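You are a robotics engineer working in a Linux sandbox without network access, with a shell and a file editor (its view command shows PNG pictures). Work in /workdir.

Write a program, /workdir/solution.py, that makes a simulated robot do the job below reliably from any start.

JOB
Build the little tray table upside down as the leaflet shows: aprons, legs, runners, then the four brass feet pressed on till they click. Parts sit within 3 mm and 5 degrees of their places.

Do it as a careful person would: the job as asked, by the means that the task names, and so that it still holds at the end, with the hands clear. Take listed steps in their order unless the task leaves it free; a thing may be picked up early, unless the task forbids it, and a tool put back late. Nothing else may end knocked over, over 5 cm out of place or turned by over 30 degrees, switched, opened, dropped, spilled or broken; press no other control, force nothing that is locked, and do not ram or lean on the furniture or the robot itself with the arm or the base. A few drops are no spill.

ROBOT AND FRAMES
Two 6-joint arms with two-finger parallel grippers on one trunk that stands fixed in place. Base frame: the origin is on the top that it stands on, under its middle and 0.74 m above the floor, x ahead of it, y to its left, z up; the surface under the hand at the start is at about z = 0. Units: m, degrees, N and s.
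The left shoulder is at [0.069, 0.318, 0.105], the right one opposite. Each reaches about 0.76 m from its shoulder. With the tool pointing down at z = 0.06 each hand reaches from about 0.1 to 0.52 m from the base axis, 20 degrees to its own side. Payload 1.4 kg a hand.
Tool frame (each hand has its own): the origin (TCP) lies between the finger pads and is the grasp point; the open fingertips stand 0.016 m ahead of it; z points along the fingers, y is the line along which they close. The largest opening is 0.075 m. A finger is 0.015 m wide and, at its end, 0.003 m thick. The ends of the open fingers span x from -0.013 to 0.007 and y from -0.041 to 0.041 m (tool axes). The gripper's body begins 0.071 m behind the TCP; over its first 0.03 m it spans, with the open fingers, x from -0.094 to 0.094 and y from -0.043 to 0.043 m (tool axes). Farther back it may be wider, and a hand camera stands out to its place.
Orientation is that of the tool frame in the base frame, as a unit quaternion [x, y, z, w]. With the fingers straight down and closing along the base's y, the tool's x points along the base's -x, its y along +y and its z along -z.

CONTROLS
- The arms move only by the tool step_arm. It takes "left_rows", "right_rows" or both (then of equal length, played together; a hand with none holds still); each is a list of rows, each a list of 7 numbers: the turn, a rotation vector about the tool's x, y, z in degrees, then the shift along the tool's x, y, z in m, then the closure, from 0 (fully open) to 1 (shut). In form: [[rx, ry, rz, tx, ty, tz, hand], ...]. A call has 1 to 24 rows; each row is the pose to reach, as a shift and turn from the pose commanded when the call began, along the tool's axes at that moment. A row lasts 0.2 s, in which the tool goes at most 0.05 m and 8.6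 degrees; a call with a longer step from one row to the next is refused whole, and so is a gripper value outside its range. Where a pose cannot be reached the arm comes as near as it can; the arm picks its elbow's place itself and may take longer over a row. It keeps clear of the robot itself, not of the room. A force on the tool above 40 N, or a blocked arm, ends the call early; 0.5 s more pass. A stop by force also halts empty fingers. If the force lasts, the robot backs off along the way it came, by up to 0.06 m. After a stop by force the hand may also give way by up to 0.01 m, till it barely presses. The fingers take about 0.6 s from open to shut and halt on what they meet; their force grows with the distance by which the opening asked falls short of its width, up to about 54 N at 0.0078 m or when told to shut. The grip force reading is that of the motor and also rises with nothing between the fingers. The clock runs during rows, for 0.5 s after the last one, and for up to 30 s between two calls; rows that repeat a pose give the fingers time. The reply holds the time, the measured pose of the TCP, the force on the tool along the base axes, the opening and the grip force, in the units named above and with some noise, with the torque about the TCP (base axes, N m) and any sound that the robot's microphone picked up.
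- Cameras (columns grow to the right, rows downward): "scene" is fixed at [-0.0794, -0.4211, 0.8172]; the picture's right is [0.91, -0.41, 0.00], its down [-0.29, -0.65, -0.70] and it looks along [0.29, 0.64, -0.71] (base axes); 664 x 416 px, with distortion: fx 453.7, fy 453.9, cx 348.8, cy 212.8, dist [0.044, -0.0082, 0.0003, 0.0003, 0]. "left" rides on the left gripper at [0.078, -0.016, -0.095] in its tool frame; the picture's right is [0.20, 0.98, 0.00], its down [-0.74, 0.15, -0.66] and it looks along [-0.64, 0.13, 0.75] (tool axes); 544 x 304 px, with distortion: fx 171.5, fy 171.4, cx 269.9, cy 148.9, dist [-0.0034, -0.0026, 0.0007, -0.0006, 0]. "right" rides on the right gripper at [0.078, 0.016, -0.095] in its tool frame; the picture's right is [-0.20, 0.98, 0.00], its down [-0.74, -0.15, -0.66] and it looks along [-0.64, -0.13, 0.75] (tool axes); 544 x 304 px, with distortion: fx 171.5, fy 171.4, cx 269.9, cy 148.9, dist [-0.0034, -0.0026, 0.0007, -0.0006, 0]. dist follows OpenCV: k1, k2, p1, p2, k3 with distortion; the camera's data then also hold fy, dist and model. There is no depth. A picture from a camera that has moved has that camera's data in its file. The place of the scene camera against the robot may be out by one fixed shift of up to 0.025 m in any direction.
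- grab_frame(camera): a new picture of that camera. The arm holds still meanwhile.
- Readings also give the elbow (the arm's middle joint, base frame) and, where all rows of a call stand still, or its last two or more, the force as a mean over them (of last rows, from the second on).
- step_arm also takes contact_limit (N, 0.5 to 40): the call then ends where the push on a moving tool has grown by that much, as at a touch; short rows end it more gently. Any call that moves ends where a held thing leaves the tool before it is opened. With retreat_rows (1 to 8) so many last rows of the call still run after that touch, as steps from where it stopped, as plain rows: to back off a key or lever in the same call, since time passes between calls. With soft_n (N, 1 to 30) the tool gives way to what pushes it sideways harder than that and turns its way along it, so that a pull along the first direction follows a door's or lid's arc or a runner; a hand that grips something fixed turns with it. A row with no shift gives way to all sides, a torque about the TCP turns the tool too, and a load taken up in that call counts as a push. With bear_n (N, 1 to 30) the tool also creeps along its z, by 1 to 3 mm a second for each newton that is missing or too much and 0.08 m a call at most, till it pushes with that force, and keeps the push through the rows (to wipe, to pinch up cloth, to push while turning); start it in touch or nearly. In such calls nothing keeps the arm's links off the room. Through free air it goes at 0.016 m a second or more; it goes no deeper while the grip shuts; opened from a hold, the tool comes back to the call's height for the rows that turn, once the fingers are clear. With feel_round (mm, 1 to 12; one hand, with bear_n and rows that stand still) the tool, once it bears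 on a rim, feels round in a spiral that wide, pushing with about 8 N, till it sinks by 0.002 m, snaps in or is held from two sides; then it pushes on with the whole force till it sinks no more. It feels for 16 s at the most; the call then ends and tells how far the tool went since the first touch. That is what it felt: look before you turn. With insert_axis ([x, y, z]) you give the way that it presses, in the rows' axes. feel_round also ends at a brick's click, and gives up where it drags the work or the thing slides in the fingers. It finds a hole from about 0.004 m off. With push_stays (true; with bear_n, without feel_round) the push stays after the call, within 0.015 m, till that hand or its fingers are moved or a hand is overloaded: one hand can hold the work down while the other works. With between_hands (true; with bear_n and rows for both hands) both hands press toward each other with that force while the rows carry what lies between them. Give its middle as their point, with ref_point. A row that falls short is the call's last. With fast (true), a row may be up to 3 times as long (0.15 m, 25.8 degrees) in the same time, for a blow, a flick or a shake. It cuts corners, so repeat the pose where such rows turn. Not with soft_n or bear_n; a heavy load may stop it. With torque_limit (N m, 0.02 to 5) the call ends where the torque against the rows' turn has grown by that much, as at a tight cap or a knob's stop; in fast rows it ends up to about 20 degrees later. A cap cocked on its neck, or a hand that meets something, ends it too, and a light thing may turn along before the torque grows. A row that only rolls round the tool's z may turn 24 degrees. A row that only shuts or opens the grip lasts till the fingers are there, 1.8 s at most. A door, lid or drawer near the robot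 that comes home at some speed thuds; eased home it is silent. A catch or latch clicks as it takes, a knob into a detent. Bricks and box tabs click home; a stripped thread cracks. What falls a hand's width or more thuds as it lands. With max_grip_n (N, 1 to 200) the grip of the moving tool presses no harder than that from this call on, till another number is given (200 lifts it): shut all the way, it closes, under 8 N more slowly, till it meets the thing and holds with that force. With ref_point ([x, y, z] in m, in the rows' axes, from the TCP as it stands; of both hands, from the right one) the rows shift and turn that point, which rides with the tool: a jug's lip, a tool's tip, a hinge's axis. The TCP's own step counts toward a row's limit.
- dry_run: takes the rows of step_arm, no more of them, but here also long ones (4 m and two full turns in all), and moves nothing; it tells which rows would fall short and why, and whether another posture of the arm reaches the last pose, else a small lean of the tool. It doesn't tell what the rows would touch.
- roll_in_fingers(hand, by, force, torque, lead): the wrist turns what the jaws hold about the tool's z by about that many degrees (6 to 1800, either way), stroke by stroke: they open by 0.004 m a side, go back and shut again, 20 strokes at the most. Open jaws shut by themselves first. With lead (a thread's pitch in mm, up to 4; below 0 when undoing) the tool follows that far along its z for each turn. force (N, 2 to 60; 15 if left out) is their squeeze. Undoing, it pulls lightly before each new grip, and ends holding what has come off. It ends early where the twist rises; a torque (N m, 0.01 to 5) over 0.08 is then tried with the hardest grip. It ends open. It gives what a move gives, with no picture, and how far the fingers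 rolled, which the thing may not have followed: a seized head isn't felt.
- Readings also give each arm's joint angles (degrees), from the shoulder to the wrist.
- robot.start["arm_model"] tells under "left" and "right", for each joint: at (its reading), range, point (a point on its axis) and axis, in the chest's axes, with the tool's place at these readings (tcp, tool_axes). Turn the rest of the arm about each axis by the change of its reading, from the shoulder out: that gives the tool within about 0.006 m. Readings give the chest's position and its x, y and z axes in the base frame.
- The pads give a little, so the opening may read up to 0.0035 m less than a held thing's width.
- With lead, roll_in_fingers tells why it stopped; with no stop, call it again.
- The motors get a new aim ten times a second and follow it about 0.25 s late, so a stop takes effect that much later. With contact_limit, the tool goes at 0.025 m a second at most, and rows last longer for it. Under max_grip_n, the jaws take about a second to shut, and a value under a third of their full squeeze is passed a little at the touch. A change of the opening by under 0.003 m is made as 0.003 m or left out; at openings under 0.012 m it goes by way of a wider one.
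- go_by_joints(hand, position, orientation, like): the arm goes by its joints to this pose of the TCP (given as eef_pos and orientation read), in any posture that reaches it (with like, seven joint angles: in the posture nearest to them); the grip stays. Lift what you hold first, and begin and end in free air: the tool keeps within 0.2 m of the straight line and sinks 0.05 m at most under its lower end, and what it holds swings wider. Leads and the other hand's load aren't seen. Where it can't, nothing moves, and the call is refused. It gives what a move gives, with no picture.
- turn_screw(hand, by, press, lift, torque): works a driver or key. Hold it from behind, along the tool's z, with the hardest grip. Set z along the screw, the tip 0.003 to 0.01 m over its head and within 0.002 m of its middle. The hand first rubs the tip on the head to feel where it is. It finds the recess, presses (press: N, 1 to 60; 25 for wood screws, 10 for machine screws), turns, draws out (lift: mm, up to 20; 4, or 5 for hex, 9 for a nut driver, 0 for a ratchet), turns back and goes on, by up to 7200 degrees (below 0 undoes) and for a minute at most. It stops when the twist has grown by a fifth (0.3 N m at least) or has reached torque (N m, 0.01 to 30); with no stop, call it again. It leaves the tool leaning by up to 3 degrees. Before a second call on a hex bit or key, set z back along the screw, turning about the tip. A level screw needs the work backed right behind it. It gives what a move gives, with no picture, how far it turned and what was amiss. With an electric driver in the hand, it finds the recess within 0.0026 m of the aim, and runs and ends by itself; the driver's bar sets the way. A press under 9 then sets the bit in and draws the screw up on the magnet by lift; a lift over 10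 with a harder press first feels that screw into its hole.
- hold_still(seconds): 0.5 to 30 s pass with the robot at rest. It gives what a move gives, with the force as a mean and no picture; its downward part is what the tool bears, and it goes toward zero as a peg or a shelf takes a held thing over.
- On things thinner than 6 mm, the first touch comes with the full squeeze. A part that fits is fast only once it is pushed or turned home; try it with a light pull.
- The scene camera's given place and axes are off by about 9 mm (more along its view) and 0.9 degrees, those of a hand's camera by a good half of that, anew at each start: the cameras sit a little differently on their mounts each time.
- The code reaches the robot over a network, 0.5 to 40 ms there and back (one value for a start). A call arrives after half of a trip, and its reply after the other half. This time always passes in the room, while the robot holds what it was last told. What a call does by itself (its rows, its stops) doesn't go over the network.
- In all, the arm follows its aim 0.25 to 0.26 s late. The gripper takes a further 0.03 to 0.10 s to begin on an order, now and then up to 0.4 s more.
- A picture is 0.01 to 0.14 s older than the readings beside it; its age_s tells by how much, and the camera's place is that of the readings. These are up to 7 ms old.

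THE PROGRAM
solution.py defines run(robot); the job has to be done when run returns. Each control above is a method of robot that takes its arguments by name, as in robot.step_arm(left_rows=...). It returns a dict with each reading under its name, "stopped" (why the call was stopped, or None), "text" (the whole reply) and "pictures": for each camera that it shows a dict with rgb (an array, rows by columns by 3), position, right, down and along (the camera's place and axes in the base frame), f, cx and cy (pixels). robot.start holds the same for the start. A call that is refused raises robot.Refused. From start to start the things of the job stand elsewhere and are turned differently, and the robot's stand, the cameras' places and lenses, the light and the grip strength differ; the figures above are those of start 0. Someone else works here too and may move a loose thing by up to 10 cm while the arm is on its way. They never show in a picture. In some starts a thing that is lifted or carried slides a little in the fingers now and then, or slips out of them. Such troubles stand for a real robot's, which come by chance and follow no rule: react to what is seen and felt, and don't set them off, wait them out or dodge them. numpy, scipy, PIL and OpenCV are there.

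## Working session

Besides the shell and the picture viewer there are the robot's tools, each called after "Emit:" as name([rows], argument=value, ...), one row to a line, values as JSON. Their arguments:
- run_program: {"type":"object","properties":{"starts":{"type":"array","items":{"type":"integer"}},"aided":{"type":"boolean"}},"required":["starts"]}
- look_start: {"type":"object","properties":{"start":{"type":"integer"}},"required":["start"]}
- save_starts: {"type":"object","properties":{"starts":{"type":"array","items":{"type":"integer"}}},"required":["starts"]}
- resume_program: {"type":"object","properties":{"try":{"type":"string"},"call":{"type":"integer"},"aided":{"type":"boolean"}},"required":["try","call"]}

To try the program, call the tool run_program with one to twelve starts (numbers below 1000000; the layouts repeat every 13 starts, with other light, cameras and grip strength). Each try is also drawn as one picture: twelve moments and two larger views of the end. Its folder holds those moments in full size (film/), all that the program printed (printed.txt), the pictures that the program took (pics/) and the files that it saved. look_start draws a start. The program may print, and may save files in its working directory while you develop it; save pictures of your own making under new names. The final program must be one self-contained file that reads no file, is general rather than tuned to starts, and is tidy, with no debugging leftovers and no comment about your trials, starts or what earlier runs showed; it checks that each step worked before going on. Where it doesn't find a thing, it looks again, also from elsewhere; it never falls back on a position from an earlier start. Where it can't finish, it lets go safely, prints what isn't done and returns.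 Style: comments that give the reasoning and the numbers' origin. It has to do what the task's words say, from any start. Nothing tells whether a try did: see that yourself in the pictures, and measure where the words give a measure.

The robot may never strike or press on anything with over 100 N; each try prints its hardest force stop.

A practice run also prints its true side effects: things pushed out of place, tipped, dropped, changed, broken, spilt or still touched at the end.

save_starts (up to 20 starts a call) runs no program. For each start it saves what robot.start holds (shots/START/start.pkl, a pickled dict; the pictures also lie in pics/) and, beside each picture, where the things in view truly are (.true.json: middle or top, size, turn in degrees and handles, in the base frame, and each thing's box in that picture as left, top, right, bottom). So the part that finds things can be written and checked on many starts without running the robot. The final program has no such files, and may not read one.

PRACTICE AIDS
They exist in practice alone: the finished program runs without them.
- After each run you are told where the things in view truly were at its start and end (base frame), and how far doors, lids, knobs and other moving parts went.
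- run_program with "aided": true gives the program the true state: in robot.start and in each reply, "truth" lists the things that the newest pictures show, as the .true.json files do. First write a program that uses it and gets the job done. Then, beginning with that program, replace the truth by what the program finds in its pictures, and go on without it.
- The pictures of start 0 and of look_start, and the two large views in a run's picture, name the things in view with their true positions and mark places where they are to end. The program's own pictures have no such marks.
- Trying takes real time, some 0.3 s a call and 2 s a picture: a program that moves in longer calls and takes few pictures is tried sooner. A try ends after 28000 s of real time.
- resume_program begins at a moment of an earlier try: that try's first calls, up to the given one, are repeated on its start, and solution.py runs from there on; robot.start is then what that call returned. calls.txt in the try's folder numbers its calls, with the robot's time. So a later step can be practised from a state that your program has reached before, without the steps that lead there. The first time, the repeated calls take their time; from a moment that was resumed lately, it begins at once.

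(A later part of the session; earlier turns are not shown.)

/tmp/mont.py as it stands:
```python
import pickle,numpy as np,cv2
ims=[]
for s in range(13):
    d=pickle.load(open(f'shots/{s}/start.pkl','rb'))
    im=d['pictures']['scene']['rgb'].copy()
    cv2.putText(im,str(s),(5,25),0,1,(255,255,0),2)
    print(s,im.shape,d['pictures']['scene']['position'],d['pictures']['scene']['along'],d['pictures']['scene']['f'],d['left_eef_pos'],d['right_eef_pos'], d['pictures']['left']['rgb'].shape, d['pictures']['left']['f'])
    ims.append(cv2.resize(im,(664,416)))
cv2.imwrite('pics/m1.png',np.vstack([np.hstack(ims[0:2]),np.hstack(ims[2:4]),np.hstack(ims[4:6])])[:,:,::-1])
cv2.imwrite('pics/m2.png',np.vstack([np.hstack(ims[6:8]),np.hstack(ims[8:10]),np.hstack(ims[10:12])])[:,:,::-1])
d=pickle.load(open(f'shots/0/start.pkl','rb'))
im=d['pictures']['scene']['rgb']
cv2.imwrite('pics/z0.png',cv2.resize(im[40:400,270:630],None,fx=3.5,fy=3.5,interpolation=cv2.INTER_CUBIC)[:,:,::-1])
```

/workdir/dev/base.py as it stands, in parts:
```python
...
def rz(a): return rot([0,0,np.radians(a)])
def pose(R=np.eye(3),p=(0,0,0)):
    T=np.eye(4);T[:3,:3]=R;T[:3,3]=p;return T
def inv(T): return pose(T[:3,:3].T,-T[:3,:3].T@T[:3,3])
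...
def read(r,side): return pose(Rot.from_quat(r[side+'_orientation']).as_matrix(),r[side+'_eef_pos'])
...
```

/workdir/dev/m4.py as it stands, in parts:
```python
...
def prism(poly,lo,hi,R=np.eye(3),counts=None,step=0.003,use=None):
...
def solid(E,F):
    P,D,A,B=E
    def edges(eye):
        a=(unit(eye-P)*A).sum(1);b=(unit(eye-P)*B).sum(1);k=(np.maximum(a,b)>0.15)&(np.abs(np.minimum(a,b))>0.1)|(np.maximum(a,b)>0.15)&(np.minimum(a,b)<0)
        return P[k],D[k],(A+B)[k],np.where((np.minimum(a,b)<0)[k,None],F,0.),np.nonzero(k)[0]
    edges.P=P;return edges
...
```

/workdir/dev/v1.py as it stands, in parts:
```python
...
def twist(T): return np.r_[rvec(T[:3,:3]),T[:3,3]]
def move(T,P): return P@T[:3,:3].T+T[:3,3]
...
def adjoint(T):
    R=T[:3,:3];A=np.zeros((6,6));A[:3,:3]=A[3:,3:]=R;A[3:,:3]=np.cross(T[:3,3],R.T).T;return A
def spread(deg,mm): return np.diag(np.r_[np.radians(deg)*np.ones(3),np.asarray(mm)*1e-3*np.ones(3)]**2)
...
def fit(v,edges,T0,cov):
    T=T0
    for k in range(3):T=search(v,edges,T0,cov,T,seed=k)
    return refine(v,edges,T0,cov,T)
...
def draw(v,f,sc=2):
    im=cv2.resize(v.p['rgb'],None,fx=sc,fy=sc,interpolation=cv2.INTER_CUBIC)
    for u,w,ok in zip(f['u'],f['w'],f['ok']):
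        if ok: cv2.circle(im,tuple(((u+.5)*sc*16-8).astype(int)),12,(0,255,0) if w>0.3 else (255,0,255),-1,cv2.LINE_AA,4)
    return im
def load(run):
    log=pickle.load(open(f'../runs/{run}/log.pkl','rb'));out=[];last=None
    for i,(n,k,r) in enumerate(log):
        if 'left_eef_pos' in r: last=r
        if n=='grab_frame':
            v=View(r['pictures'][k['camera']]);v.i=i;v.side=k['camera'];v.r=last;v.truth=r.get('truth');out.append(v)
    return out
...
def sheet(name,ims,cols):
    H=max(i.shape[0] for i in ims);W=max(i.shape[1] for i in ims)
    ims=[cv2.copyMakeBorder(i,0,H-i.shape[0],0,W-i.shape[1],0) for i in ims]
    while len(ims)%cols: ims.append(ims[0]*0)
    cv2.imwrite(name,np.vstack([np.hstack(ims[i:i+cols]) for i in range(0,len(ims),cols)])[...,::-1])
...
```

```bash
cd /workdir; cat dev/v1.py; cat dev/m4.py; cat dev/c2.py
```

```text
from base import *
from scipy.optimize import least_squares
def delta(v): return pose(rot(v[:3]),v[3:])
def twist(T): return np.r_[rvec(T[:3,:3]),T[:3,3]]
def move(T,P): return P@T[:3,:3].T+T[:3,3]
def unit(v): return v/(np.linalg.norm(v,axis=-1,keepdims=True)+1e-12)
def adjoint(T):
    R=T[:3,:3];A=np.zeros((6,6));A[:3,:3]=A[3:,3:]=R;A[3:,:3]=np.cross(T[:3,3],R.T).T;return A
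def spread(deg,mm): return np.diag(np.r_[np.radians(deg)*np.ones(3),np.asarray(mm)*1e-3*np.ones(3)]**2)
class View:
    def __init__(s,p):
        s.p=p;u,_,v=np.linalg.svd(np.array([p['right'],p['down'],p['along']]).T);s.C=pose(u@v,p['position'])
        s.rgb=cv2.GaussianBlur(p['rgb'].astype(np.float32),(0,0),0.6);s.H,s.W=s.rgb.shape[:2]
        L=np.log(s.rgb+8)
        gray=(L[...,0]-L[...,2]<0.25)&(s.rgb.max(2)<130);gray=cv2.morphologyEx(gray.astype(np.uint8),cv2.MORPH_OPEN,np.ones((3,3)))
        s.mask=cv2.dilate(gray,np.ones((7,7)))>0
    def project(s,Y):
        p=s.p;z=np.maximum(Y[...,2],1e-3);x=Y[...,0]/z;y=Y[...,1]/z
        k1,k2,p1,p2,k3=p['dist'];r=np.minimum(x*x+y*y,4);k=1+k1*r+k2*r*r
        return np.stack([p['f']*(x*k+2*p1*x*y+p2*(r+2*x*x))+p['cx'],p['fy']*(y*k+p1*(r+2*y*y)+2*p2*x*y)+p['cy']],-1)
    def free(s,u):
        x=np.clip(u[...,0]+.5,0,s.W-1).astype(int);y=np.clip(u[...,1]+.5,0,s.H-1).astype(int)
        return (x>1)&(x<s.W-2)&(y>1)&(y<s.H-2)&~s.mask[y,x]
    def at(s,u):
        u=u.astype(np.float32);return cv2.remap(s.rgb,u[...,0],u[...,1],cv2.INTER_LINEAR,borderMode=cv2.BORDER_REPLICATE)
def profiles(v,u,n,R):
    s=np.arange(-R-1,R+1.01,0.5);Q=u[:,None]+n[:,None]*s[:,None];t=n[:,None,::-1]*[1,-1]
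    return (v.at(Q-t)+v.at(Q)+v.at(Q+t))/3,v.free(Q[:,2:-2]),s[2:-2]
def linearise(v,T,P,D,N):
    Y=move(T,P);u=v.project(Y);R=T[:3,:3]
    du=np.stack([(v.project(Y+R[:,k]*1e-5)-u)*1e5 for k in range(3)],-1)
    t=unit(np.einsum('nij,nj->ni',du,D));n=t[:,::-1]*[1,-1]
    g=np.einsum('ni,nij->nj',n,du);sg=np.sign((g*N).sum(1))[:,None];n=n*sg;g=g*sg
    return u,n,np.c_[np.cross(P,g),g],Y[:,2]>0.02
def strength(c,F):
    # F: (N,3) weights on log colour, rising outward; zero => any
    L=np.log(c+8);g=L[:,4:]-L[:,:-4]
    e=np.einsum('nsk,nk->ns',g,F);a=~F.any(1);e[a]=np.linalg.norm(g[a],axis=-1)*0.5
    return e
def search(v,edges,T0,cov,T,K=200,seed=0):
    P,D,N,F=edges(inv(T)[:3,3])[:4];u,n,J,ok=linearise(v,T,P,D,N);ok&=v.free(u)
    if ok.sum()<8: return T
    u,n,J,F=u[ok],n[ok],J[ok],F[ok];sd=np.sqrt(np.einsum('ni,ij,nj->n',J,cov,J));R=int(np.clip(3*np.median(sd)+3,4,45))
    c,free,s=profiles(v,u,n,R);e=strength(c,F)
    peak=np.zeros_like(e);peak[:,1:-1]=np.where((e[:,1:-1]>=e[:,2:])&(e[:,1:-1]>e[:,:-2]),np.maximum(e[:,1:-1],0),0)*free[:,1:-1]
    j=np.argsort(-peak,1)[:,:8];pe=np.take_along_axis(peak,j,1);pe=pe**2/(pe**2+0.08**2);pd=s[j]
    x0=twist(inv(T)@T0);I=np.linalg.inv(cov);rs=np.random.RandomState(seed)
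    X=x0+rs.randn(K,6)@np.linalg.cholesky(cov).T;X[0]=0;JJ=(J[:,:,None]*J[:,None]).reshape(-1,36);a=np.arange(len(u))
    for sg in (4,2,1):
        if sg>R/2: continue
        w=pe[:,None]*np.exp(-0.5*((s[:,None]-pd[:,None])/sg)**2);W=w.max(2);tg=np.take_along_axis(pd,w.argmax(2),1);W[:,[0,-1]]=0
        for it in range(5):
            k=np.clip(np.rint((X@J.T+R)*2),0,4*R).astype(int);w=W[a,k]
            if it==4:break
            X=np.linalg.solve((w@JJ).reshape(-1,6,6)*0.3/sg**2+I,((w*tg[a,k])@J*0.3/sg**2+I@x0)[...,None])[...,0]
        sc=(w+0.3*~free[a,k]).sum(1)*0.3-0.5*np.einsum('ki,ij,kj->k',X-x0,I,X-x0)
        X=X[np.argsort(-sc)[:max(len(X)//2,10)]]
    return T@delta(X[0])
GAMMA=1.
def match(v,edges,T,R=2):
    E=edges(inv(T)[:3,3]);P,D,N,F=E[:4];u,n,J,ok=linearise(v,T,P,D,N);ok&=v.free(u)
    c,free,s=profiles(v,u,n,R+1);e=strength(c,F);a=np.arange(len(u))
    if GAMMA!=1:c=(c/255)**GAMMA
    g=np.linalg.norm(c[:,3:-1]-c[:,1:-3],axis=-1)
    pk=np.zeros_like(g);pk[:,1:-1]=(g[:,1:-1]>=g[:,2:])&(g[:,1:-1]>g[:,:-2])
    sc=pk*np.maximum(e,0)*np.exp(-0.5*(s/R*1.5)**2);j=np.clip(sc.argmax(1),1,len(s)-2)
    gm,g0,gp=g[a,j-1],g[a,j],g[a,j+1];d=s[j]+0.5*np.clip((gm-gp)/(2*(gm-2*g0+gp)-1e-9),-.6,.6)
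    w=np.maximum(e[a,j],0)*pk[a,j];w=w**2/(w**2+0.08**2)*ok
    return u,n,J,d,w,ok,E
def refine(v,edges,T0,cov,T,its=(2,2,1.5)):
    I=np.linalg.inv(cov)
    for R in its:
        u,n,J,d,w0,ok,E=match(v,edges,T,R);x0=twist(inv(T)@T0);x=np.zeros(6)
        for c in (R*0.6,R*0.4,0.5,0.4):
            w=w0/(1+((d-J@x)/c)**2)**2;H=(J.T*w)@J/0.6**2;x=np.linalg.solve(H+I,(J.T*w)@d/0.6**2+I@x0)
        T=T@delta(x)
    r=d-J@x;good=w0*(np.abs(r)<0.8)
    return dict(T=T,H=H,n=ok.sum(),good=good.sum(),u=u,nrm=n,d=d,w=w,ok=ok,r=r,E=E)
def fit(v,edges,T0,cov):
    T=T0
    for k in range(3):T=search(v,edges,T0,cov,T,seed=k)
    return refine(v,edges,T0,cov,T)
def loop(poly,step=0.003,trim=0.002,counts=None):
    A=np.array(poly,float);B=np.roll(A,-1,0);P=[];D=[];I=[]
    for i,(a,b) in enumerate(zip(A,B)):
        L=np.linalg.norm(b-a);n=max(1,int((L-2*trim)/step)+1) if counts is None else counts[i]
        for s in(np.linspace(trim,L-trim,n) if n>1 else [L/2]):P.append(a+(b-a)*s/L);D.append((b-a)/L);I.append(i)
    return np.array(P),np.array(D),np.array(I)
def draw(v,f,sc=2):
    im=cv2.resize(v.p['rgb'],None,fx=sc,fy=sc,interpolation=cv2.INTER_CUBIC)
    for u,w,ok in zip(f['u'],f['w'],f['ok']):
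        if ok: cv2.circle(im,tuple(((u+.5)*sc*16-8).astype(int)),12,(0,255,0) if w>0.3 else (255,0,255),-1,cv2.LINE_AA,4)
    return im
def load(run):
    log=pickle.load(open(f'../runs/{run}/log.pkl','rb'));out=[];last=None
    for i,(n,k,r) in enumerate(log):
        if 'left_eef_pos' in r: last=r
        if n=='grab_frame':
            v=View(r['pictures'][k['camera']]);v.i=i;v.side=k['camera'];v.r=last;v.truth=r.get('truth');out.append(v)
    return out
def rectify(v,T,xr,yr,res,z=0):
    gx,gy=np.meshgrid(np.arange(*xr,res),np.arange(*yr,res));u=v.project(move(T,np.stack([gx,gy,gx*0+z],-1))).astype(np.float32)
    return cv2.remap(v.p['rgb'],u[...,0],u[...,1],cv2.INTER_CUBIC)
def sheet(name,ims,cols):
    H=max(i.shape[0] for i in ims);W=max(i.shape[1] for i in ims)
    ims=[cv2.copyMakeBorder(i,0,H-i.shape[0],0,W-i.shape[1],0) for i in ims]
    while len(ims)%cols: ims.append(ims[0]*0)
    cv2.imwrite(name,np.vstack([np.hstack(ims[i:i+cols]) for i in range(0,len(ims),cols)])[...,::-1])
TOPG=dict(c=0.0147,ly=0.066,ll=0.1005,lw=0.0045,px=0.082,pw=0.0115,pl=0.0115,sx=0.108,sl=0.0585,sw=0.0045)
_cnt={}
def top_edges(g):
    c,ly,ll,lw,px,pw,pl,sx,sl,sw=g;a,b=0.13,0.095
    polys=[[(a,-b+c),(a,b-c),(a-c,b),(-a+c,b),(-a,b-c),(-a,-b+c),(-a+c,-b),(a-c,-b)]]
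    half=[(px-pl,-lw),(px-pl,-pw),(px+pl,-pw),(px+pl,-lw),(ll,-lw),(ll,lw),(px+pl,lw),(px+pl,pw),(px-pl,pw),(px-pl,lw)]
    for s in(1,-1):
        polys.append([(x,y+s*ly) for x,y in half+[(-x,-y) for x,y in half]]);polys.append([(s*sx+x,y) for x,y in[(sw,-sl),(sw,sl),(-sw,sl),(-sw,-sl)]])
    Ls=[loop(p,counts=_cnt.get(i)) for i,p in enumerate(polys)]
    for i,l in enumerate(Ls):_cnt[i]=np.bincount(l[2])
    P=np.vstack([l[0] for l in Ls]);D=np.vstack([l[1] for l in Ls]);out=np.arange(len(P))<len(Ls[0][0])
    P=np.c_[P,np.full(len(P),0.018)];D=np.c_[D,np.zeros(len(P))];N=np.cross(D,[0,0,1])
    def edges(eye):
        k=~(out&(((eye-P)*N).sum(1)>0))
        return P[k],D[k],N[k],np.where(out[k,None],[-.3,1,0],[.6,.4,0]),np.nonzero(k)[0]
    edges.P=P
    return edges
def bundle(V,F,make,g,names,cov=None):
    g=np.array(g,float);ng=len(g)
    for it in range(4):
        H=np.eye(ng)/0.003**2;b=np.zeros(ng);med=[]
        e0=make(g);es=[make(g+np.eye(ng)[k]*1e-5) for k in range(ng)]
        for i,(v,f) in enumerate(zip(V,F)):
            f=F[i]=refine(v,e0,f['T'],spread(1,3) if cov is None else cov,f['T'],(1.5,1.5));T=f['T'];eye=inv(T)[:3,3]
            u,n,J,d,w,ok,E=match(v,e0,T,1.5);w=w/(1+(d/0.5)**2)**2
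            G=np.stack([((v.project(move(T,e(eye)[0] if not hasattr(e,'P') else e.P[E[4]]))-u)*n).sum(1)*1e5 for e in es],1)
            A=np.c_[G,J];Hh=(A.T*w)@A;bb=(A.T*w)@d;K=Hh[:ng,ng:]@np.linalg.inv(Hh[ng:,ng:]+np.linalg.inv(spread(1,3) if cov is None else cov)*0.3)
            H+=Hh[:ng,:ng]-K@Hh[ng:,:ng];b+=bb[:ng]-K@bb[ng:];med.append(np.median(np.abs(d[ok])))
        g=g+np.linalg.solve(H,b)
    print(dict(zip(names,(g*1000).round(2).tolist())),np.mean(med))
    return g
import v1
from v1 import *
v1.GAMMA=1.5
def prism(poly,lo,hi,R=np.eye(3),counts=None,step=0.003,use=None):
    A=np.array(poly,float);P,D,I=loop(A,step,0.0015,counts);z=np.array([0,0,1.]);D=np.c_[D,0*I];S=np.cross(D,z);out=[]
    k=np.ones(len(P),bool) if use is None else np.isin(I,use)
    for h,s in((lo,-1),(hi,1)):out.append((np.c_[P,0*I+h][k],D[k],S[k],np.tile(z*s,(k.sum(),1))))
    d=unit(np.roll(A,-1,0)-A);n=np.c_[d[:,1],-d[:,0],0*d[:,0]]
    for i in range(len(A)):
        if d[i-1,0]*d[i,1]-d[i-1,1]*d[i,0]>0.5 and (use is None or i in use or (i-1)%len(A) in use):
            hs=np.linspace(lo+0.0015,hi-0.0015,max(2,int(round((hi-lo)/0.004))));o=np.ones((len(hs),1))
            out.append((np.c_[o*A[i],hs],o*z,o*n[i-1],o*n[i]))
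    return [np.vstack(c)@R.T for c in zip(*out)],np.bincount(I)
def solid(E,F):
    P,D,A,B=E
    def edges(eye):
        a=(unit(eye-P)*A).sum(1);b=(unit(eye-P)*B).sum(1);k=(np.maximum(a,b)>0.15)&(np.abs(np.minimum(a,b))>0.1)|(np.maximum(a,b)>0.15)&(np.minimum(a,b)<0)
        return P[k],D[k],(A+B)[k],np.where((np.minimum(a,b)<0)[k,None],F,0.),np.nonzero(k)[0]
    edges.P=P;return edges
XZ=np.array([[1,0,0],[0,0,-1],[0,1,0.]])
def apron0(L):
    h=L/2;E,_=prism([(-h,0),(h,0),(h,.032),(h-.012,.032),(-h+.012,.032),(-h,.032)],-.004,.004,XZ,use=[0,1,2,4,5]);return solid(E,[0,-1,1.])
V=load('004_start2');byi={v.i:v for v in V}
def corr(v):
    q=ik('right',read(v.r,'right'));M=inv(fk('right',q))@v.C
    return fk('right',q+[-0.9879,0.4438,0,-0.2021,3.4832,1.2999,1.0468])@M@delta(np.r_[np.radians([0.1351,-0.0374,0.3618]),-.0064,0,-.0022])
if __name__=='__main__':
    print([v.i for v in V]);ims=[];ds=[]
    for v,L,O in((V[22],.116,pose(rz(-89),[.475,-.461,0])),(V[23],.116,pose(rz(-89),[.475,-.461,0])),(V[22],.2,pose(rz(-90),[.405,-.465,.005])),(V[22],.2,pose(rz(-90),[.36,-.465,.005])),(V[24],.116,pose(rz(-90),[.27,-.465,.005])),(V[21],.2,pose(rz(-90),[.36,-.465,.005]))):
        T0=inv(corr(v))@O;f=fit(v,apron0(L),T0,spread(.7,2));print(f['n'],f['good'],twist(inv(T0)@f['T']))
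        eye=inv(f['T'])[:3,3];im=rectify(v,f['T']@pose(XZ),(-.11,.11),(-.005,.04),0.00016,-0.004*np.sign(eye[1]))[::-1].copy()
        for x in np.arange(-.1,.101,.01):cv2.line(im,(int((x+.11)/.00016),0),(int((x+.11)/.00016),60 if abs(x)>1e-6 else 300),(0,0,255))
        for z in(0,.02,.026,.032):cv2.line(im,(0,int((.04-z)/.00016)),(2000,int((.04-z)/.00016)),(0,0,255))
        ims.append(im)
    sheet('../pics/a.png',ims[1:5],1)
from v1 import *
def grav(side,q):
    def com(q):
        T=fk(side,q);R=ry(q[1]);e=R@[0,0,.264];w=e+R@ry(q[3]-90)@[.245,0,.06]
        return 9.81*(1.3*e[2]/2+1.0*(e[2]+w[2])/2+0.4*w[2]+1.0*(T@[-.044,0,-.12,1])[2])
    return np.array([(com(q+np.eye(7)[k]*1e-3)-com(q))/np.radians(1e-3) for k in range(7)])
D=pickle.load(open('cal.pkl','rb'))
for s,(O,rows) in D.items():
    side=rows[0]['side'];rows=[r for r in rows[:36] if r['good']>0.6*r['n'] and r['good']>150]
    Q=[ik(side,read(r['r'],side)) for r in rows];G=np.array([grav(side,q) for q in Q]);prev=[Q[0]]+Q[:-1];Qm=np.mean(Q,0)
    blocks=dict(off=(7,.04),mr=(3,.01),mt=(3,.004),top=(3,[.005,.0003,.0003]),grav=(7,.01),gsign=(7,.01),dirn=(7,.01),scale=(7,.03),br=(3,.02),bt=(3,.01),quad=(7,.05))
    def res(x,use,show=False):
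        p={};k=0;pri=[]
        for n,(m,sd) in blocks.items():
            p[n]=x[k:k+m]*sd if n in use else np.zeros(m);k+=m*(n in use)
        out=[];Oo=O@delta([0,0,*p['top'],0])
        for r,q,g,qp in zip(rows,Q,G,prev):
            M=inv(fk(side,q))@r['C'];z=np.radians(q-Qm)
            dq=p['off']+p['grav']*g+p['gsign']*np.tanh(g/0.03)+p['dirn']*np.sign(q-qp)+p['scale']*z+p['quad']*z*z
            B=pose(p=[.06,-SGN[side]*.3,0]);C=B@delta(np.r_[p['br'],p['bt']])@inv(B)@fk(side,q+np.degrees(dq))@M@delta(np.r_[p['mr'],p['mt']]);E=C@r['T']@inv(Oo);Tt=fk(side,q)
            out.append(np.r_[np.degrees(rvec(E[:3,:3])),(E@Tt-Tt)[:3,3]*1000])
        if show:
            print('  ',use[4:],'rms',np.std(out,0).round(2))
            if show>1:
                for n in use:print('      ',n,(p[n]*(1000 if n in('mt','bt') else 57.3)).round(2))
        return np.r_[(np.array(out)/[.1,.1,.1,.4,.4,.4]).ravel(),x]
    print(s,side,len(rows))
    for ex in(['br'],['bt'],['br','bt','grav'],['br','bt','dirn'],['br','bt','dirn','grav'],['br','bt','dirn','grav','gsign']):
        use=['off','mr','mt','top']+ex;x=least_squares(res,np.zeros(sum(blocks[n][0] for n in use)),args=(use,),max_nfev=4).x;res(x,use,1+(len(ex)>4))
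```

View /workdir/start0/pics/000_scene.png

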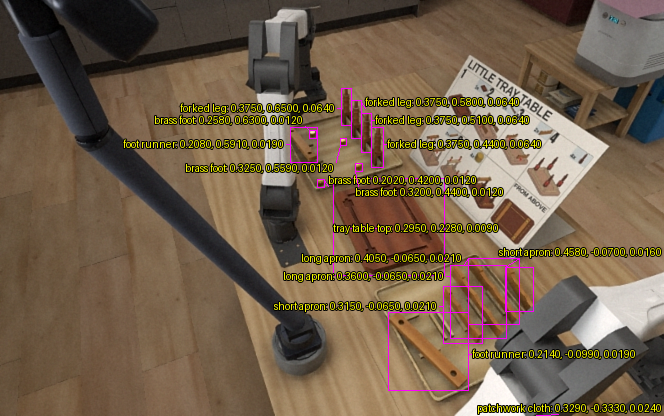

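```bash
cd /workdir; cat dev/e2.py; cat dev/mont.py dev/crop.py; cat dev/m6.py dev/m7.py; python3 - <<'E'
import json,glob
for s in range(13):
    seen={}
    for f in glob.glob(f'shots/{s}/pics/*.true.json'):
        d=json.load(open(f))
        if s==0 and 'scene' in f: print(json.dumps(d)[:1500])
E
```

```text
def run(robot):
    R=Rec(robot)
    def go(h,T,pic=True,**k):
        m=margin(h,T)
        if m<0: print('skip',T[:3,3],m);return
        r=R.move(h,T,**k)
        if r['stopped']: print(r['stopped'])
        if pic: r=R.call('grab_frame',camera=h)
        return r
    h='right'
    go(h,tool([0.25,-0.45,0.15],-20,10))
    go(h,tool([0.33,-0.25,0.15],0,5))
    go(h,tool([0.33,-0.2,0.10],-12,0))
    go(h,tool([0.29,-0.2,0.07],-12,0))
    go(h,tool([0.29,-0.14,0.045],-12,0))
    go(h,tool([0.27,-0.25,0.045],-12,0))
    go(h,tool([0.36,-0.27,0.045],-12,0))
    go(h,tool([0.39,-0.17,0.045],10,0))
    go(h,tool([0.39,-0.17,0.08],40,0))
    go(h,tool([0.33,-0.11,0.08],78,0))
    go(h,tool([0.33,-0.11,0.045],78,0))
    go(h,tool([0.25,-0.09,0.045],78,0))
    go(h,tool([0.39,-0.13,0.045],78,0))
    go(h,tool([0.33,-0.2,0.12],40,0),False)
    go(h,tool([0.42,-0.22,0.14],10,40))
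    go(h,tool([0.33,-0.3,0.12],-40,0))
    go(h,tool([0.31,-0.29,0.06],-102,0))
    go(h,tool([0.37,-0.33,0.06],-102,0))
    go(h,tool([0.36,-0.43,0.09],-90,0))
    go(h,tool([0.36,-0.5,0.065],-90,0))
    go(h,tool([0.38,-0.465,0.08],-40,0))
    go(h,tool([0.38,-0.465,0.07],0,0))
    go(h,tool([0.42,-0.465,0.065],0,25))
    go(h,tool([0.50,-0.465,0.065],0,25))
    go(h,tool([0.33,-0.465,0.07],0,25))
    go(h,tool([0.3,-0.465,0.13],0,0))
    h='left'
    go(h,tool([0.36,0.33,0.13],0,10),False)
    go(h,tool([0.28,0.33,0.13],0,20),False)
    go(h,tool([0.28,0.2,0.10],0,25))
    go(h,tool([0.325,0.181,0.06],0,30))
    go(h,tool([0.325,0.16,0.06],0,30))
    go(h,tool([0.325,0.16,0.11],0,40))
    go(h,tool([0.32,0.16,0.11],0,15))
    go(h,tool([0.28,0.181,0.04],0,0))
    go(h,tool([0.33,0.2,0.045],0,0),False) if 0 else None
    go(h,tool([0.28,0.2,0.14],0,10),False)
    go(h,tool([0.28,0.33,0.14],-20,10),False)
    go(h,tool([0.365,0.33,0.12],-90,10))
    go(h,tool([0.365,0.295,0.06],-90,25))
    go(h,tool([0.35,0.295,0.06],-90,25))
    go(h,tool([0.38,0.295,0.10],-90,30))
    go(h,tool([0.3,0.33,0.14],-60,10),False)
    go(h,tool([0.22,0.1,0.13],-40,10))
    go(h,tool([0.2,0.0,0.08],-36,0))
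    go(h,tool([0.19,-0.0,0.06],-36,0))
    go(h,tool([0.16,-0.0,0.06],-126,0))
    R.save()
import sys,cv2,numpy as np,os
out=sys.argv[1];cols=int(sys.argv[2]);sc=float(sys.argv[3])
ims=[]
for f in sys.argv[4:]:
    im=cv2.imread(f);im=cv2.resize(im,None,fx=sc,fy=sc,interpolation=cv2.INTER_CUBIC if sc>1 else cv2.INTER_AREA)
    cv2.putText(im,os.path.basename(f)[:-4],(3,14),0,0.5,(0,255,255),1);ims.append(im)
H=max(i.shape[0] for i in ims);W=max(i.shape[1] for i in ims)
ims=[cv2.copyMakeBorder(i,0,H-i.shape[0],0,W-i.shape[1],0) for i in ims]
while len(ims)%cols: ims.append(ims[0]*0)
cv2.imwrite(out,np.vstack([np.hstack(ims[i:i+cols]) for i in range(0,len(ims),cols)]))
import sys,cv2,numpy as np
out=sys.argv[1];cols=int(sys.argv[2]);ims=[]
for a in sys.argv[3:]:
    f,b=a.split('@');x,y,w,h,sc=map(float,b.split(','));x,y,w,h=map(int,(x,y,w,h))
    ims.append(cv2.resize(cv2.imread(f)[y:y+h,x:x+w],None,fx=sc,fy=sc,interpolation=cv2.INTER_CUBIC))
H=max(i.shape[0] for i in ims);W=max(i.shape[1] for i in ims)
ims=[cv2.copyMakeBorder(i,0,H-i.shape[0],0,W-i.shape[1],0) for i in ims]
while len(ims)%cols: ims.append(ims[0]*0)
cv2.imwrite(out,np.vstack([np.hstack(ims[i:i+cols]) for i in range(0,len(ims),cols)]))
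from m4 import *
ims=[]
A={'s1':(.116,pose(rz(-89),[.475,-.461,0])),'l1':(.2,pose(rz(-90),[.405,-.465,.005])),'l2':(.2,pose(rz(-90),[.36,-.465,.005])),'s2':(.116,pose(rz(-90),[.27,-.465,.005]))}
for i in(37,43):
    v=byi[i];im=cv2.resize(v.p['rgb'],None,fx=1.5,fy=1.5)
    for C,col in((v.C,(255,0,0)),(corr(v),(0,255,0))):
      for L,O in A.values():
        for u in v.project(move(inv(C)@O,apron0(L).P)):cv2.circle(im,tuple((u*1.5).astype(int)),1,col,-1)
      for u in v.project(move(inv(C)@pose(rz(-12),[0.315,-0.204,0]),top_edges(list(TOPG.values())).P)):cv2.circle(im,tuple((u*1.5).astype(int)),1,col,-1)
    ims.append(im);print(corr(v)-v.C,[(t['name'],t['centre']) for t in v.truth])
sheet('../pics/a.png',ims,2)
from m4 import *
ims=[]
A={'s1':(.116,pose(rz(-89),[.475,-.461,0])),'l1':(.2,pose(rz(-90),[.405,-.465,.005])),'l2':(.2,pose(rz(-90),[.36,-.465,.005])),'s2':(.116,pose(rz(-90),[.27,-.465,.005]))}
for i,n in((45,'l2'),(45,'l1'),(47,'s1'),(43,'l2'),(49,'s2')):
    v=byi[i];L,O=A[n];T0=inv(corr(v))@pose(p=[-.017,-.008,-.001])@O;f=fit(v,apron0(L),T0,spread(1,3));print(i,n,f['n'],int(f['good']),twist(inv(T0)@f['T'])*[57,57,57,1e3,1e3,1e3])
    eye=inv(f['T'])[:3,3];im=rectify(v,f['T']@pose(XZ),(-.11,.11),(-.005,.04),0.00016,-0.004*np.sign(eye[1]))[::-1].copy()
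    for x in np.arange(-.1,.101,.01):cv2.line(im,(int((x+.11)/.00016),0),(int((x+.11)/.00016),60 if abs(x)>1e-6 else 300),(0,0,255))
    for z in(0,.02,.026,.032):cv2.line(im,(0,int((.04-z)/.00016)),(2000,int((.04-z)/.00016)),(0,0,255))
    ims.append(im)
sheet('../pics/b.png',ims[0:3],1)
{"time_s": 0.0, "things": [{"name": "tray table top", "centre": [0.295, 0.228, 0.009], "size": [0.26, 0.19, 0.018], "yaw": -95.0, "tilt": 0, "foot_top_z": [0.0, 0.018], "box": [333, 178, 444, 275]}, {"name": "long apron", "centre": [0.36, -0.065, 0.021], "size": [0.2, 0.008, 0.032], "yaw": -90.0, "tilt": 0, "foot_top_z": [0.005, 0.037], "box": [450, 265, 506, 338]}, {"name": "short apron", "centre": [0.458, -0.07, 0.016], "size": [0.116, 0.008, 0.032], "yaw": 81.0, "tilt": 0, "foot_top_z": [0.0, 0.032], "box": [505, 267, 533, 311]}, {"name": "foot runner", "centre": [0.208, 0.591, 0.019], "size": [0.176, 0.024, 0.012], "yaw": 93.0, "tilt": 5, "foot_top_z": [0.005, 0.033], "box": [290, 127, 317, 162]}, {"name": "long apron", "centre": [0.405, -0.065, 0.021], "size": [0.2, 0.008, 0.032], "yaw": -90.0, "tilt": 0, "foot_top_z": [0.005, 0.037], "box": [468, 258, 519, 324]}, {"name": "short apron", "centre": [0.315, -0.065, 0.021], "size": [0.116, 0.008, 0.032], "yaw": -90.0, "tilt": 0, "foot_top_z": [0.005, 0.037], "box": [443, 286, 482, 343]}, {"name": "foot runner", "centre": [0.214, -0.099, 0.019], "size": [0.176, 0.024, 0.012], "yaw": 106.0, "tilt": 0, "foot_top_z": [0.013, 0.025], "box": [388, 312, 468, 390]}, {"name": "forked leg", "centre": [0.375, 0.65, 0.064], "size": [0.022, 0.022, 0.117], "yaw": -90.0, "tilt": 0, "foot_top_z": [0.005, 0.122], "box": [341, 88, 351, 125]}, {"name": "forked leg", "centre": [0.375, 0.58, 0.064], "size": [0.022, 0.022, 0.117], "yaw": -90.0, 
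```

```bash
cd /workdir/dev; cat > n1.py <<'E'
from v1 import *
V=load('004_start2');ims=[]
for v in V:
    if v.side=='left':
        im=v.p['rgb'].copy();cv2.putText(im,str(v.i),(3,20),0,.7,(255,255,0),2);ims.append(im)
        print(v.i,v.C[:3,3])
print([(t['name'],t['centre'],t['yaw'],t['tilt']) for v in V if v.i in(57,84,78) for t in v.truth])
sheet('../pics/a.png',ims,3)
E
python3 n1.py
```

```text
55 [0.1702 0.1844 0.1529]
57 [0.2104 0.1645 0.1036]
59 [0.2098 0.1449 0.1027]
61 [0.2044 0.1452 0.1342]
63 [0.2196 0.1439 0.1818]
65 [0.2161 0.1559 0.1454]
69 [0.3474 0.4251 0.1998]
71 [0.3502 0.4063 0.1159]
73 [0.3349 0.4069 0.114 ]
75 [0.3626 0.409  0.1424]
78 [0.137  0.1525 0.2077]
80 [0.1286 0.0363 0.1718]
82 [0.1183 0.0356 0.1543]
84 [0.1918 0.0733 0.154 ]Traceback (most recent call last):
  File "/workdir/dev/n1.py", line 7, in <module>
    print([(t['name'],t['centre'],t['yaw'],t['tilt']) for v in V if v.i in(57,84,78) for t in v.truth])
                                  ~^^^^^^^
KeyError: 'yaw'
```

View /workdir/pics/a.png

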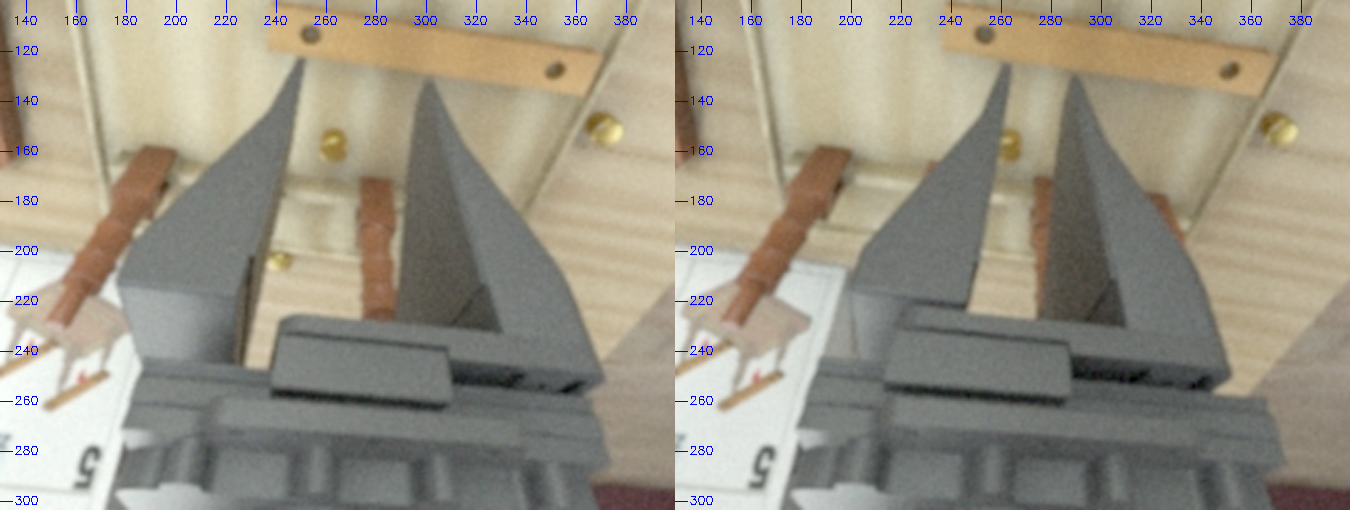

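```bash
cd /workdir/dev; cat > n1.py <<'E'
from v1 import *
V=load('004_start2');ims=[]
for v in V:
    if v.side=='left':
        im=v.p['rgb'].copy();cv2.putText(im,str(v.i),(3,20),0,.7,(255,255,0),2);ims.append(im)
print({(t['name'],tuple(t['centre']),t.get('yaw'),t.get('tilt')) for v in V if v.i in(57,84,78) for t in v.truth})
sheet('../pics/a.png',ims,3)
E
python3 n1.py
```

```text
{('short apron', (0.475, -0.461, 0.016), -89.0, 0), ('forked leg', (0.367, 0.251, 0.064), -90.0, 0), ('tray table top', (0.315, -0.204, 0.009), -12.0, 0), ('forked leg', (0.368, 0.041, 0.064), -90.0, 0), ('brass foot', (0.313, 0.19, 0.012), -62.0, 0), ('leg tray', (0.302, 0.145, 0.012), -90.0, 0), ('short apron', (0.27, -0.465, 0.021), -90.0, 0), ('forked leg', (0.367, 0.181, 0.064), -90.0, 0), ('forked leg', (0.367, 0.111, 0.064), -92.0, 0), ('brass foot', (0.328, 0.093, 0.012), -5.0, 0), ('long apron', (0.36, -0.465, 0.021), -90.0, 0), ('brass foot', (0.404, 0.245, 0.012), 163.0, 0), ('foot runner', (0.163, 0.016, 0.017), 54.0, 10), ('patchwork cloth', (0.329, -0.733, 0.024), None, None), ('long apron', (0.405, -0.465, 0.021), -90.0, 0), ('foot runner', (0.163, -0.474, 0.017), 157.0, 7), ('forked leg', (0.368, 0.111, 0.064), -90.0, 0), ('brass foot', (0.464, 0.066, 0.007), 39.0, 0), ('apron tray', (0.31, -0.465, 0.008), -90.0, 0)}
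```

View /workdir/pics/a.png

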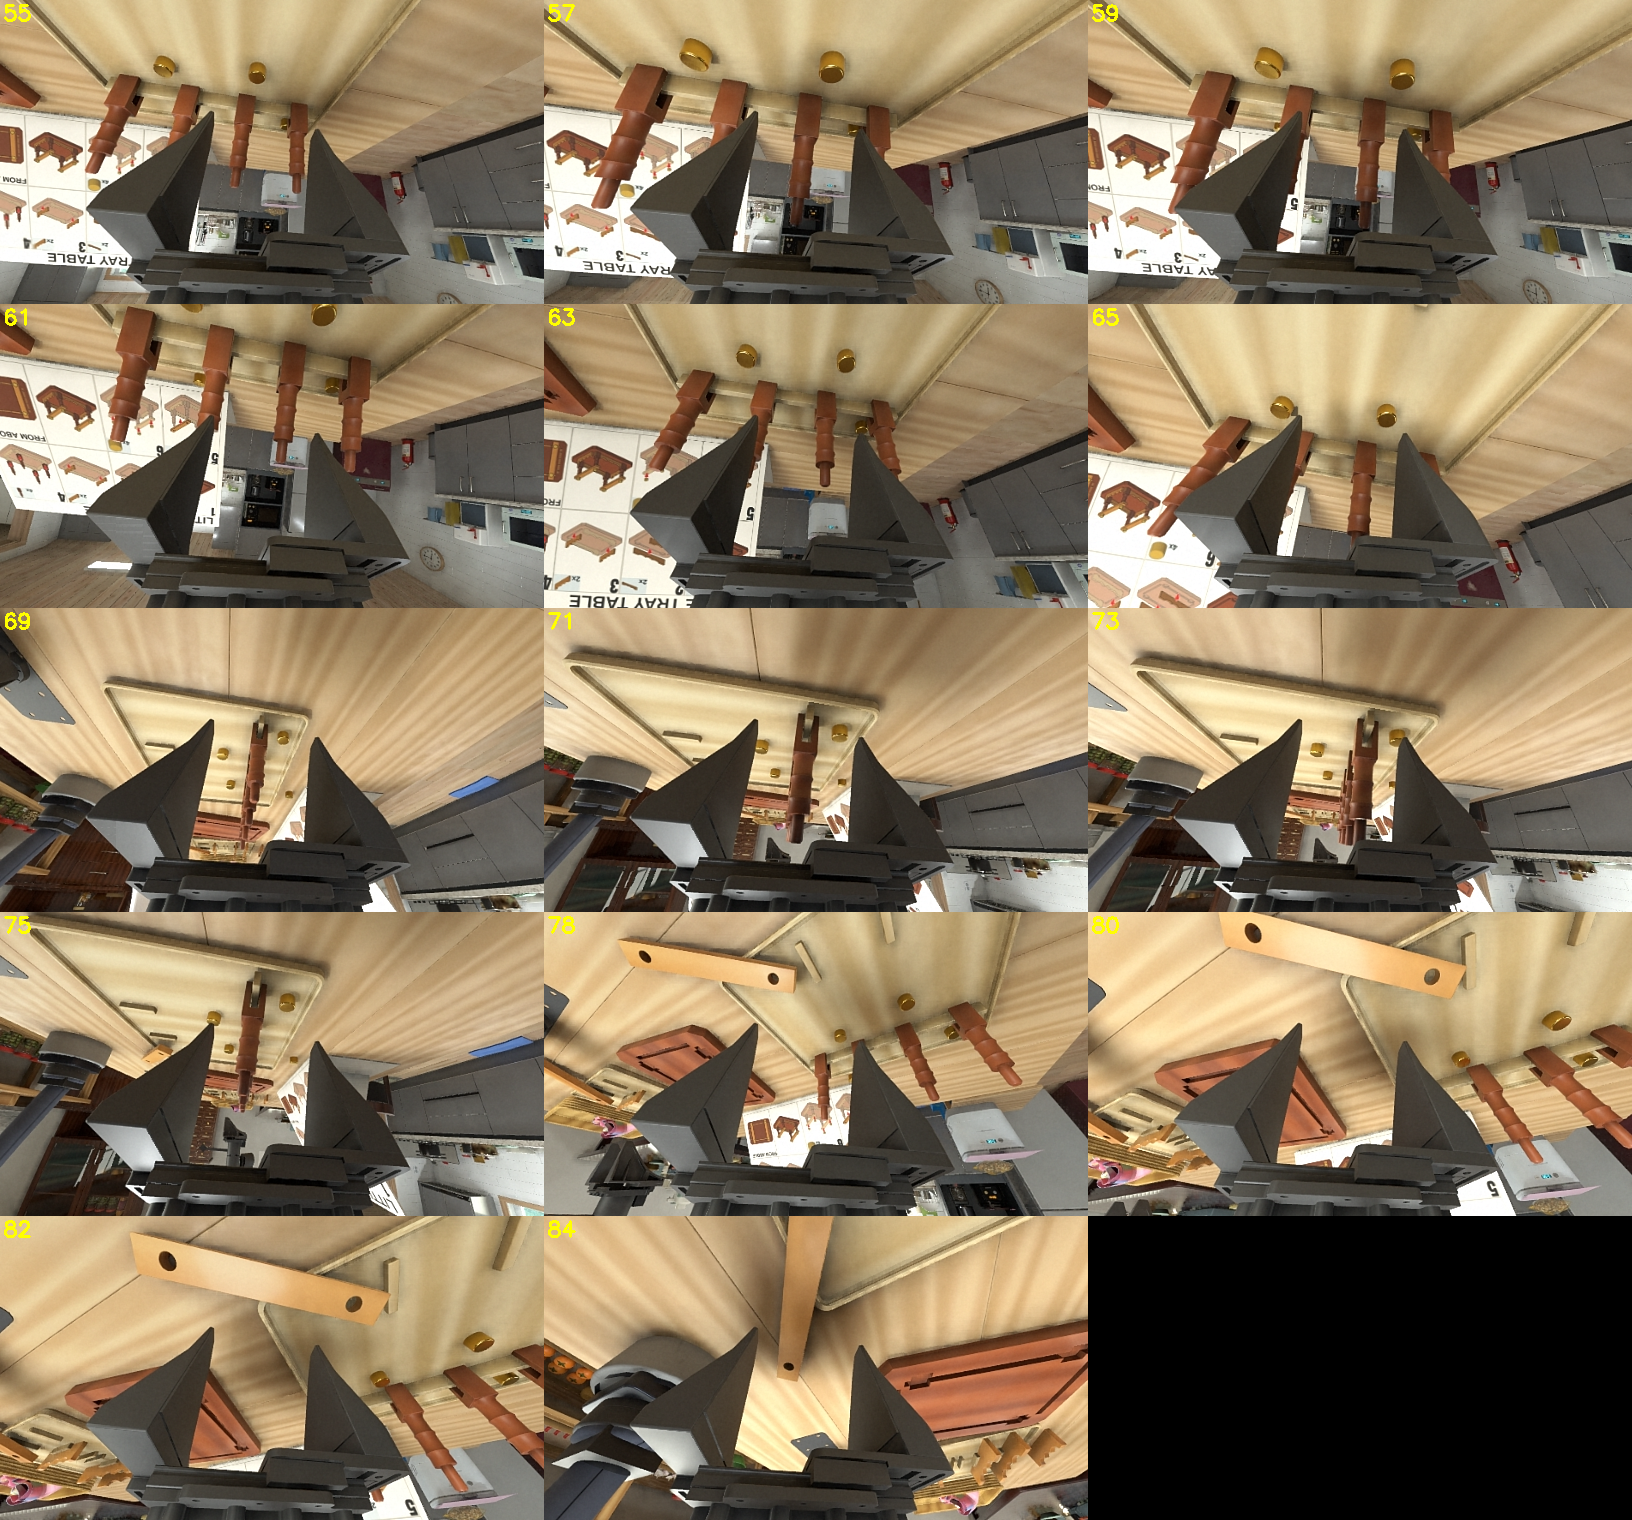

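```bash
cd /workdir/dev; cat > n2.py <<'E'
import v1
from v1 import *
v1.GAMMA=1.5
exec(open('m4.py').read().split("XZ=")[0].split("v1.GAMMA=1.5")[1])
V=load('004_start2');byi={v.i:v for v in V}
def lathe(prof,F):
    prof=np.array(prof)
    def edges(eye):
        d=np.hypot(*eye[:2]);a=np.arctan2(eye[1],eye[0]);out=[]
        for s in(1,-1):
            b=a+s*np.arccos(prof[:,0]/d);N=np.c_[np.cos(b),np.sin(b),0*b];out.append((N*prof[:,:1]+[0,0,1]*prof[:,1:],np.tile([0,0,1.],(len(b),1)),N,np.tile(F,(len(b),1))))
        return [np.vstack(c) for c in zip(*out)]
    return edges
def group(items):
    def edges(eye):
        out=[]
        for T,e in items:
            P,D,N,F=e(move(inv(T),eye))[:4];out.append((move(T,P),D@T[:3,:3].T,N@T[:3,:3].T,F))
        return [np.vstack(c) for c in zip(*out)]
    return edges
F=np.array([-.6,1,0])
E,_=prism([(-.011,-.011),(.011,-.011),(.011,.011),(-.011,.011)],0,.04);blk=solid(E,F)
leg=group([(np.eye(4),blk),(np.eye(4),lathe([(.005,z) for z in np.arange(.1,.116,.003)]+[(.009,z) for z in np.arange(.045,.095,.005)],F))])
Ls=[pose(rz(-90),[.3675,y,.005]) for y in(.041,.111,.181,.251)]
O=Ls[2];row=group([(inv(O)@L,leg) for L in Ls])
if __name__=='__main__':
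  ims=[];fits={}
  for i in(55,57,59,61,63,65):
    v=byi[i];T0=inv(v.C)@O;A=adjoint(inv(T0));f=fit(v,row,T0,A@spread(2.5,8)@A.T);print(i,f['n'],f['good'],twist(inv(T0)@f['T'])*[57,57,57,1e3,1e3,1e3]);ims.append(draw(v,f,2)[:500,100:900]);fits[i]=f['T']
  sheet('../pics/a.png',ims,2);pickle.dump(fits,open('legfits.pkl','wb'))
E
python3 n2.py
```

```text
55 372 218.49855707116967 [-1.761  -1.3355  0.5223  6.8359 -9.6392 -1.57  ]
57 332 148.27212463961735 [-1.8366 -1.3771  0.3133  6.1056 -8.3532 -2.2372]
59 330 162.17376394440254 [-1.8353 -1.3627  0.3562  5.6618 -8.8562 -2.4731]
61 364 216.31664639473541 [-1.3795 -1.2084  0.279   6.649  -8.8097 -3.9099]
63 360 199.1778715367605 [ -2.3108  -1.6622   1.0254   5.6011 -10.6888  -0.2251]
65 252 119.16119438712218 [-1.3209 -1.8791  1.6759  4.0911 -9.5075 -0.8017]
```

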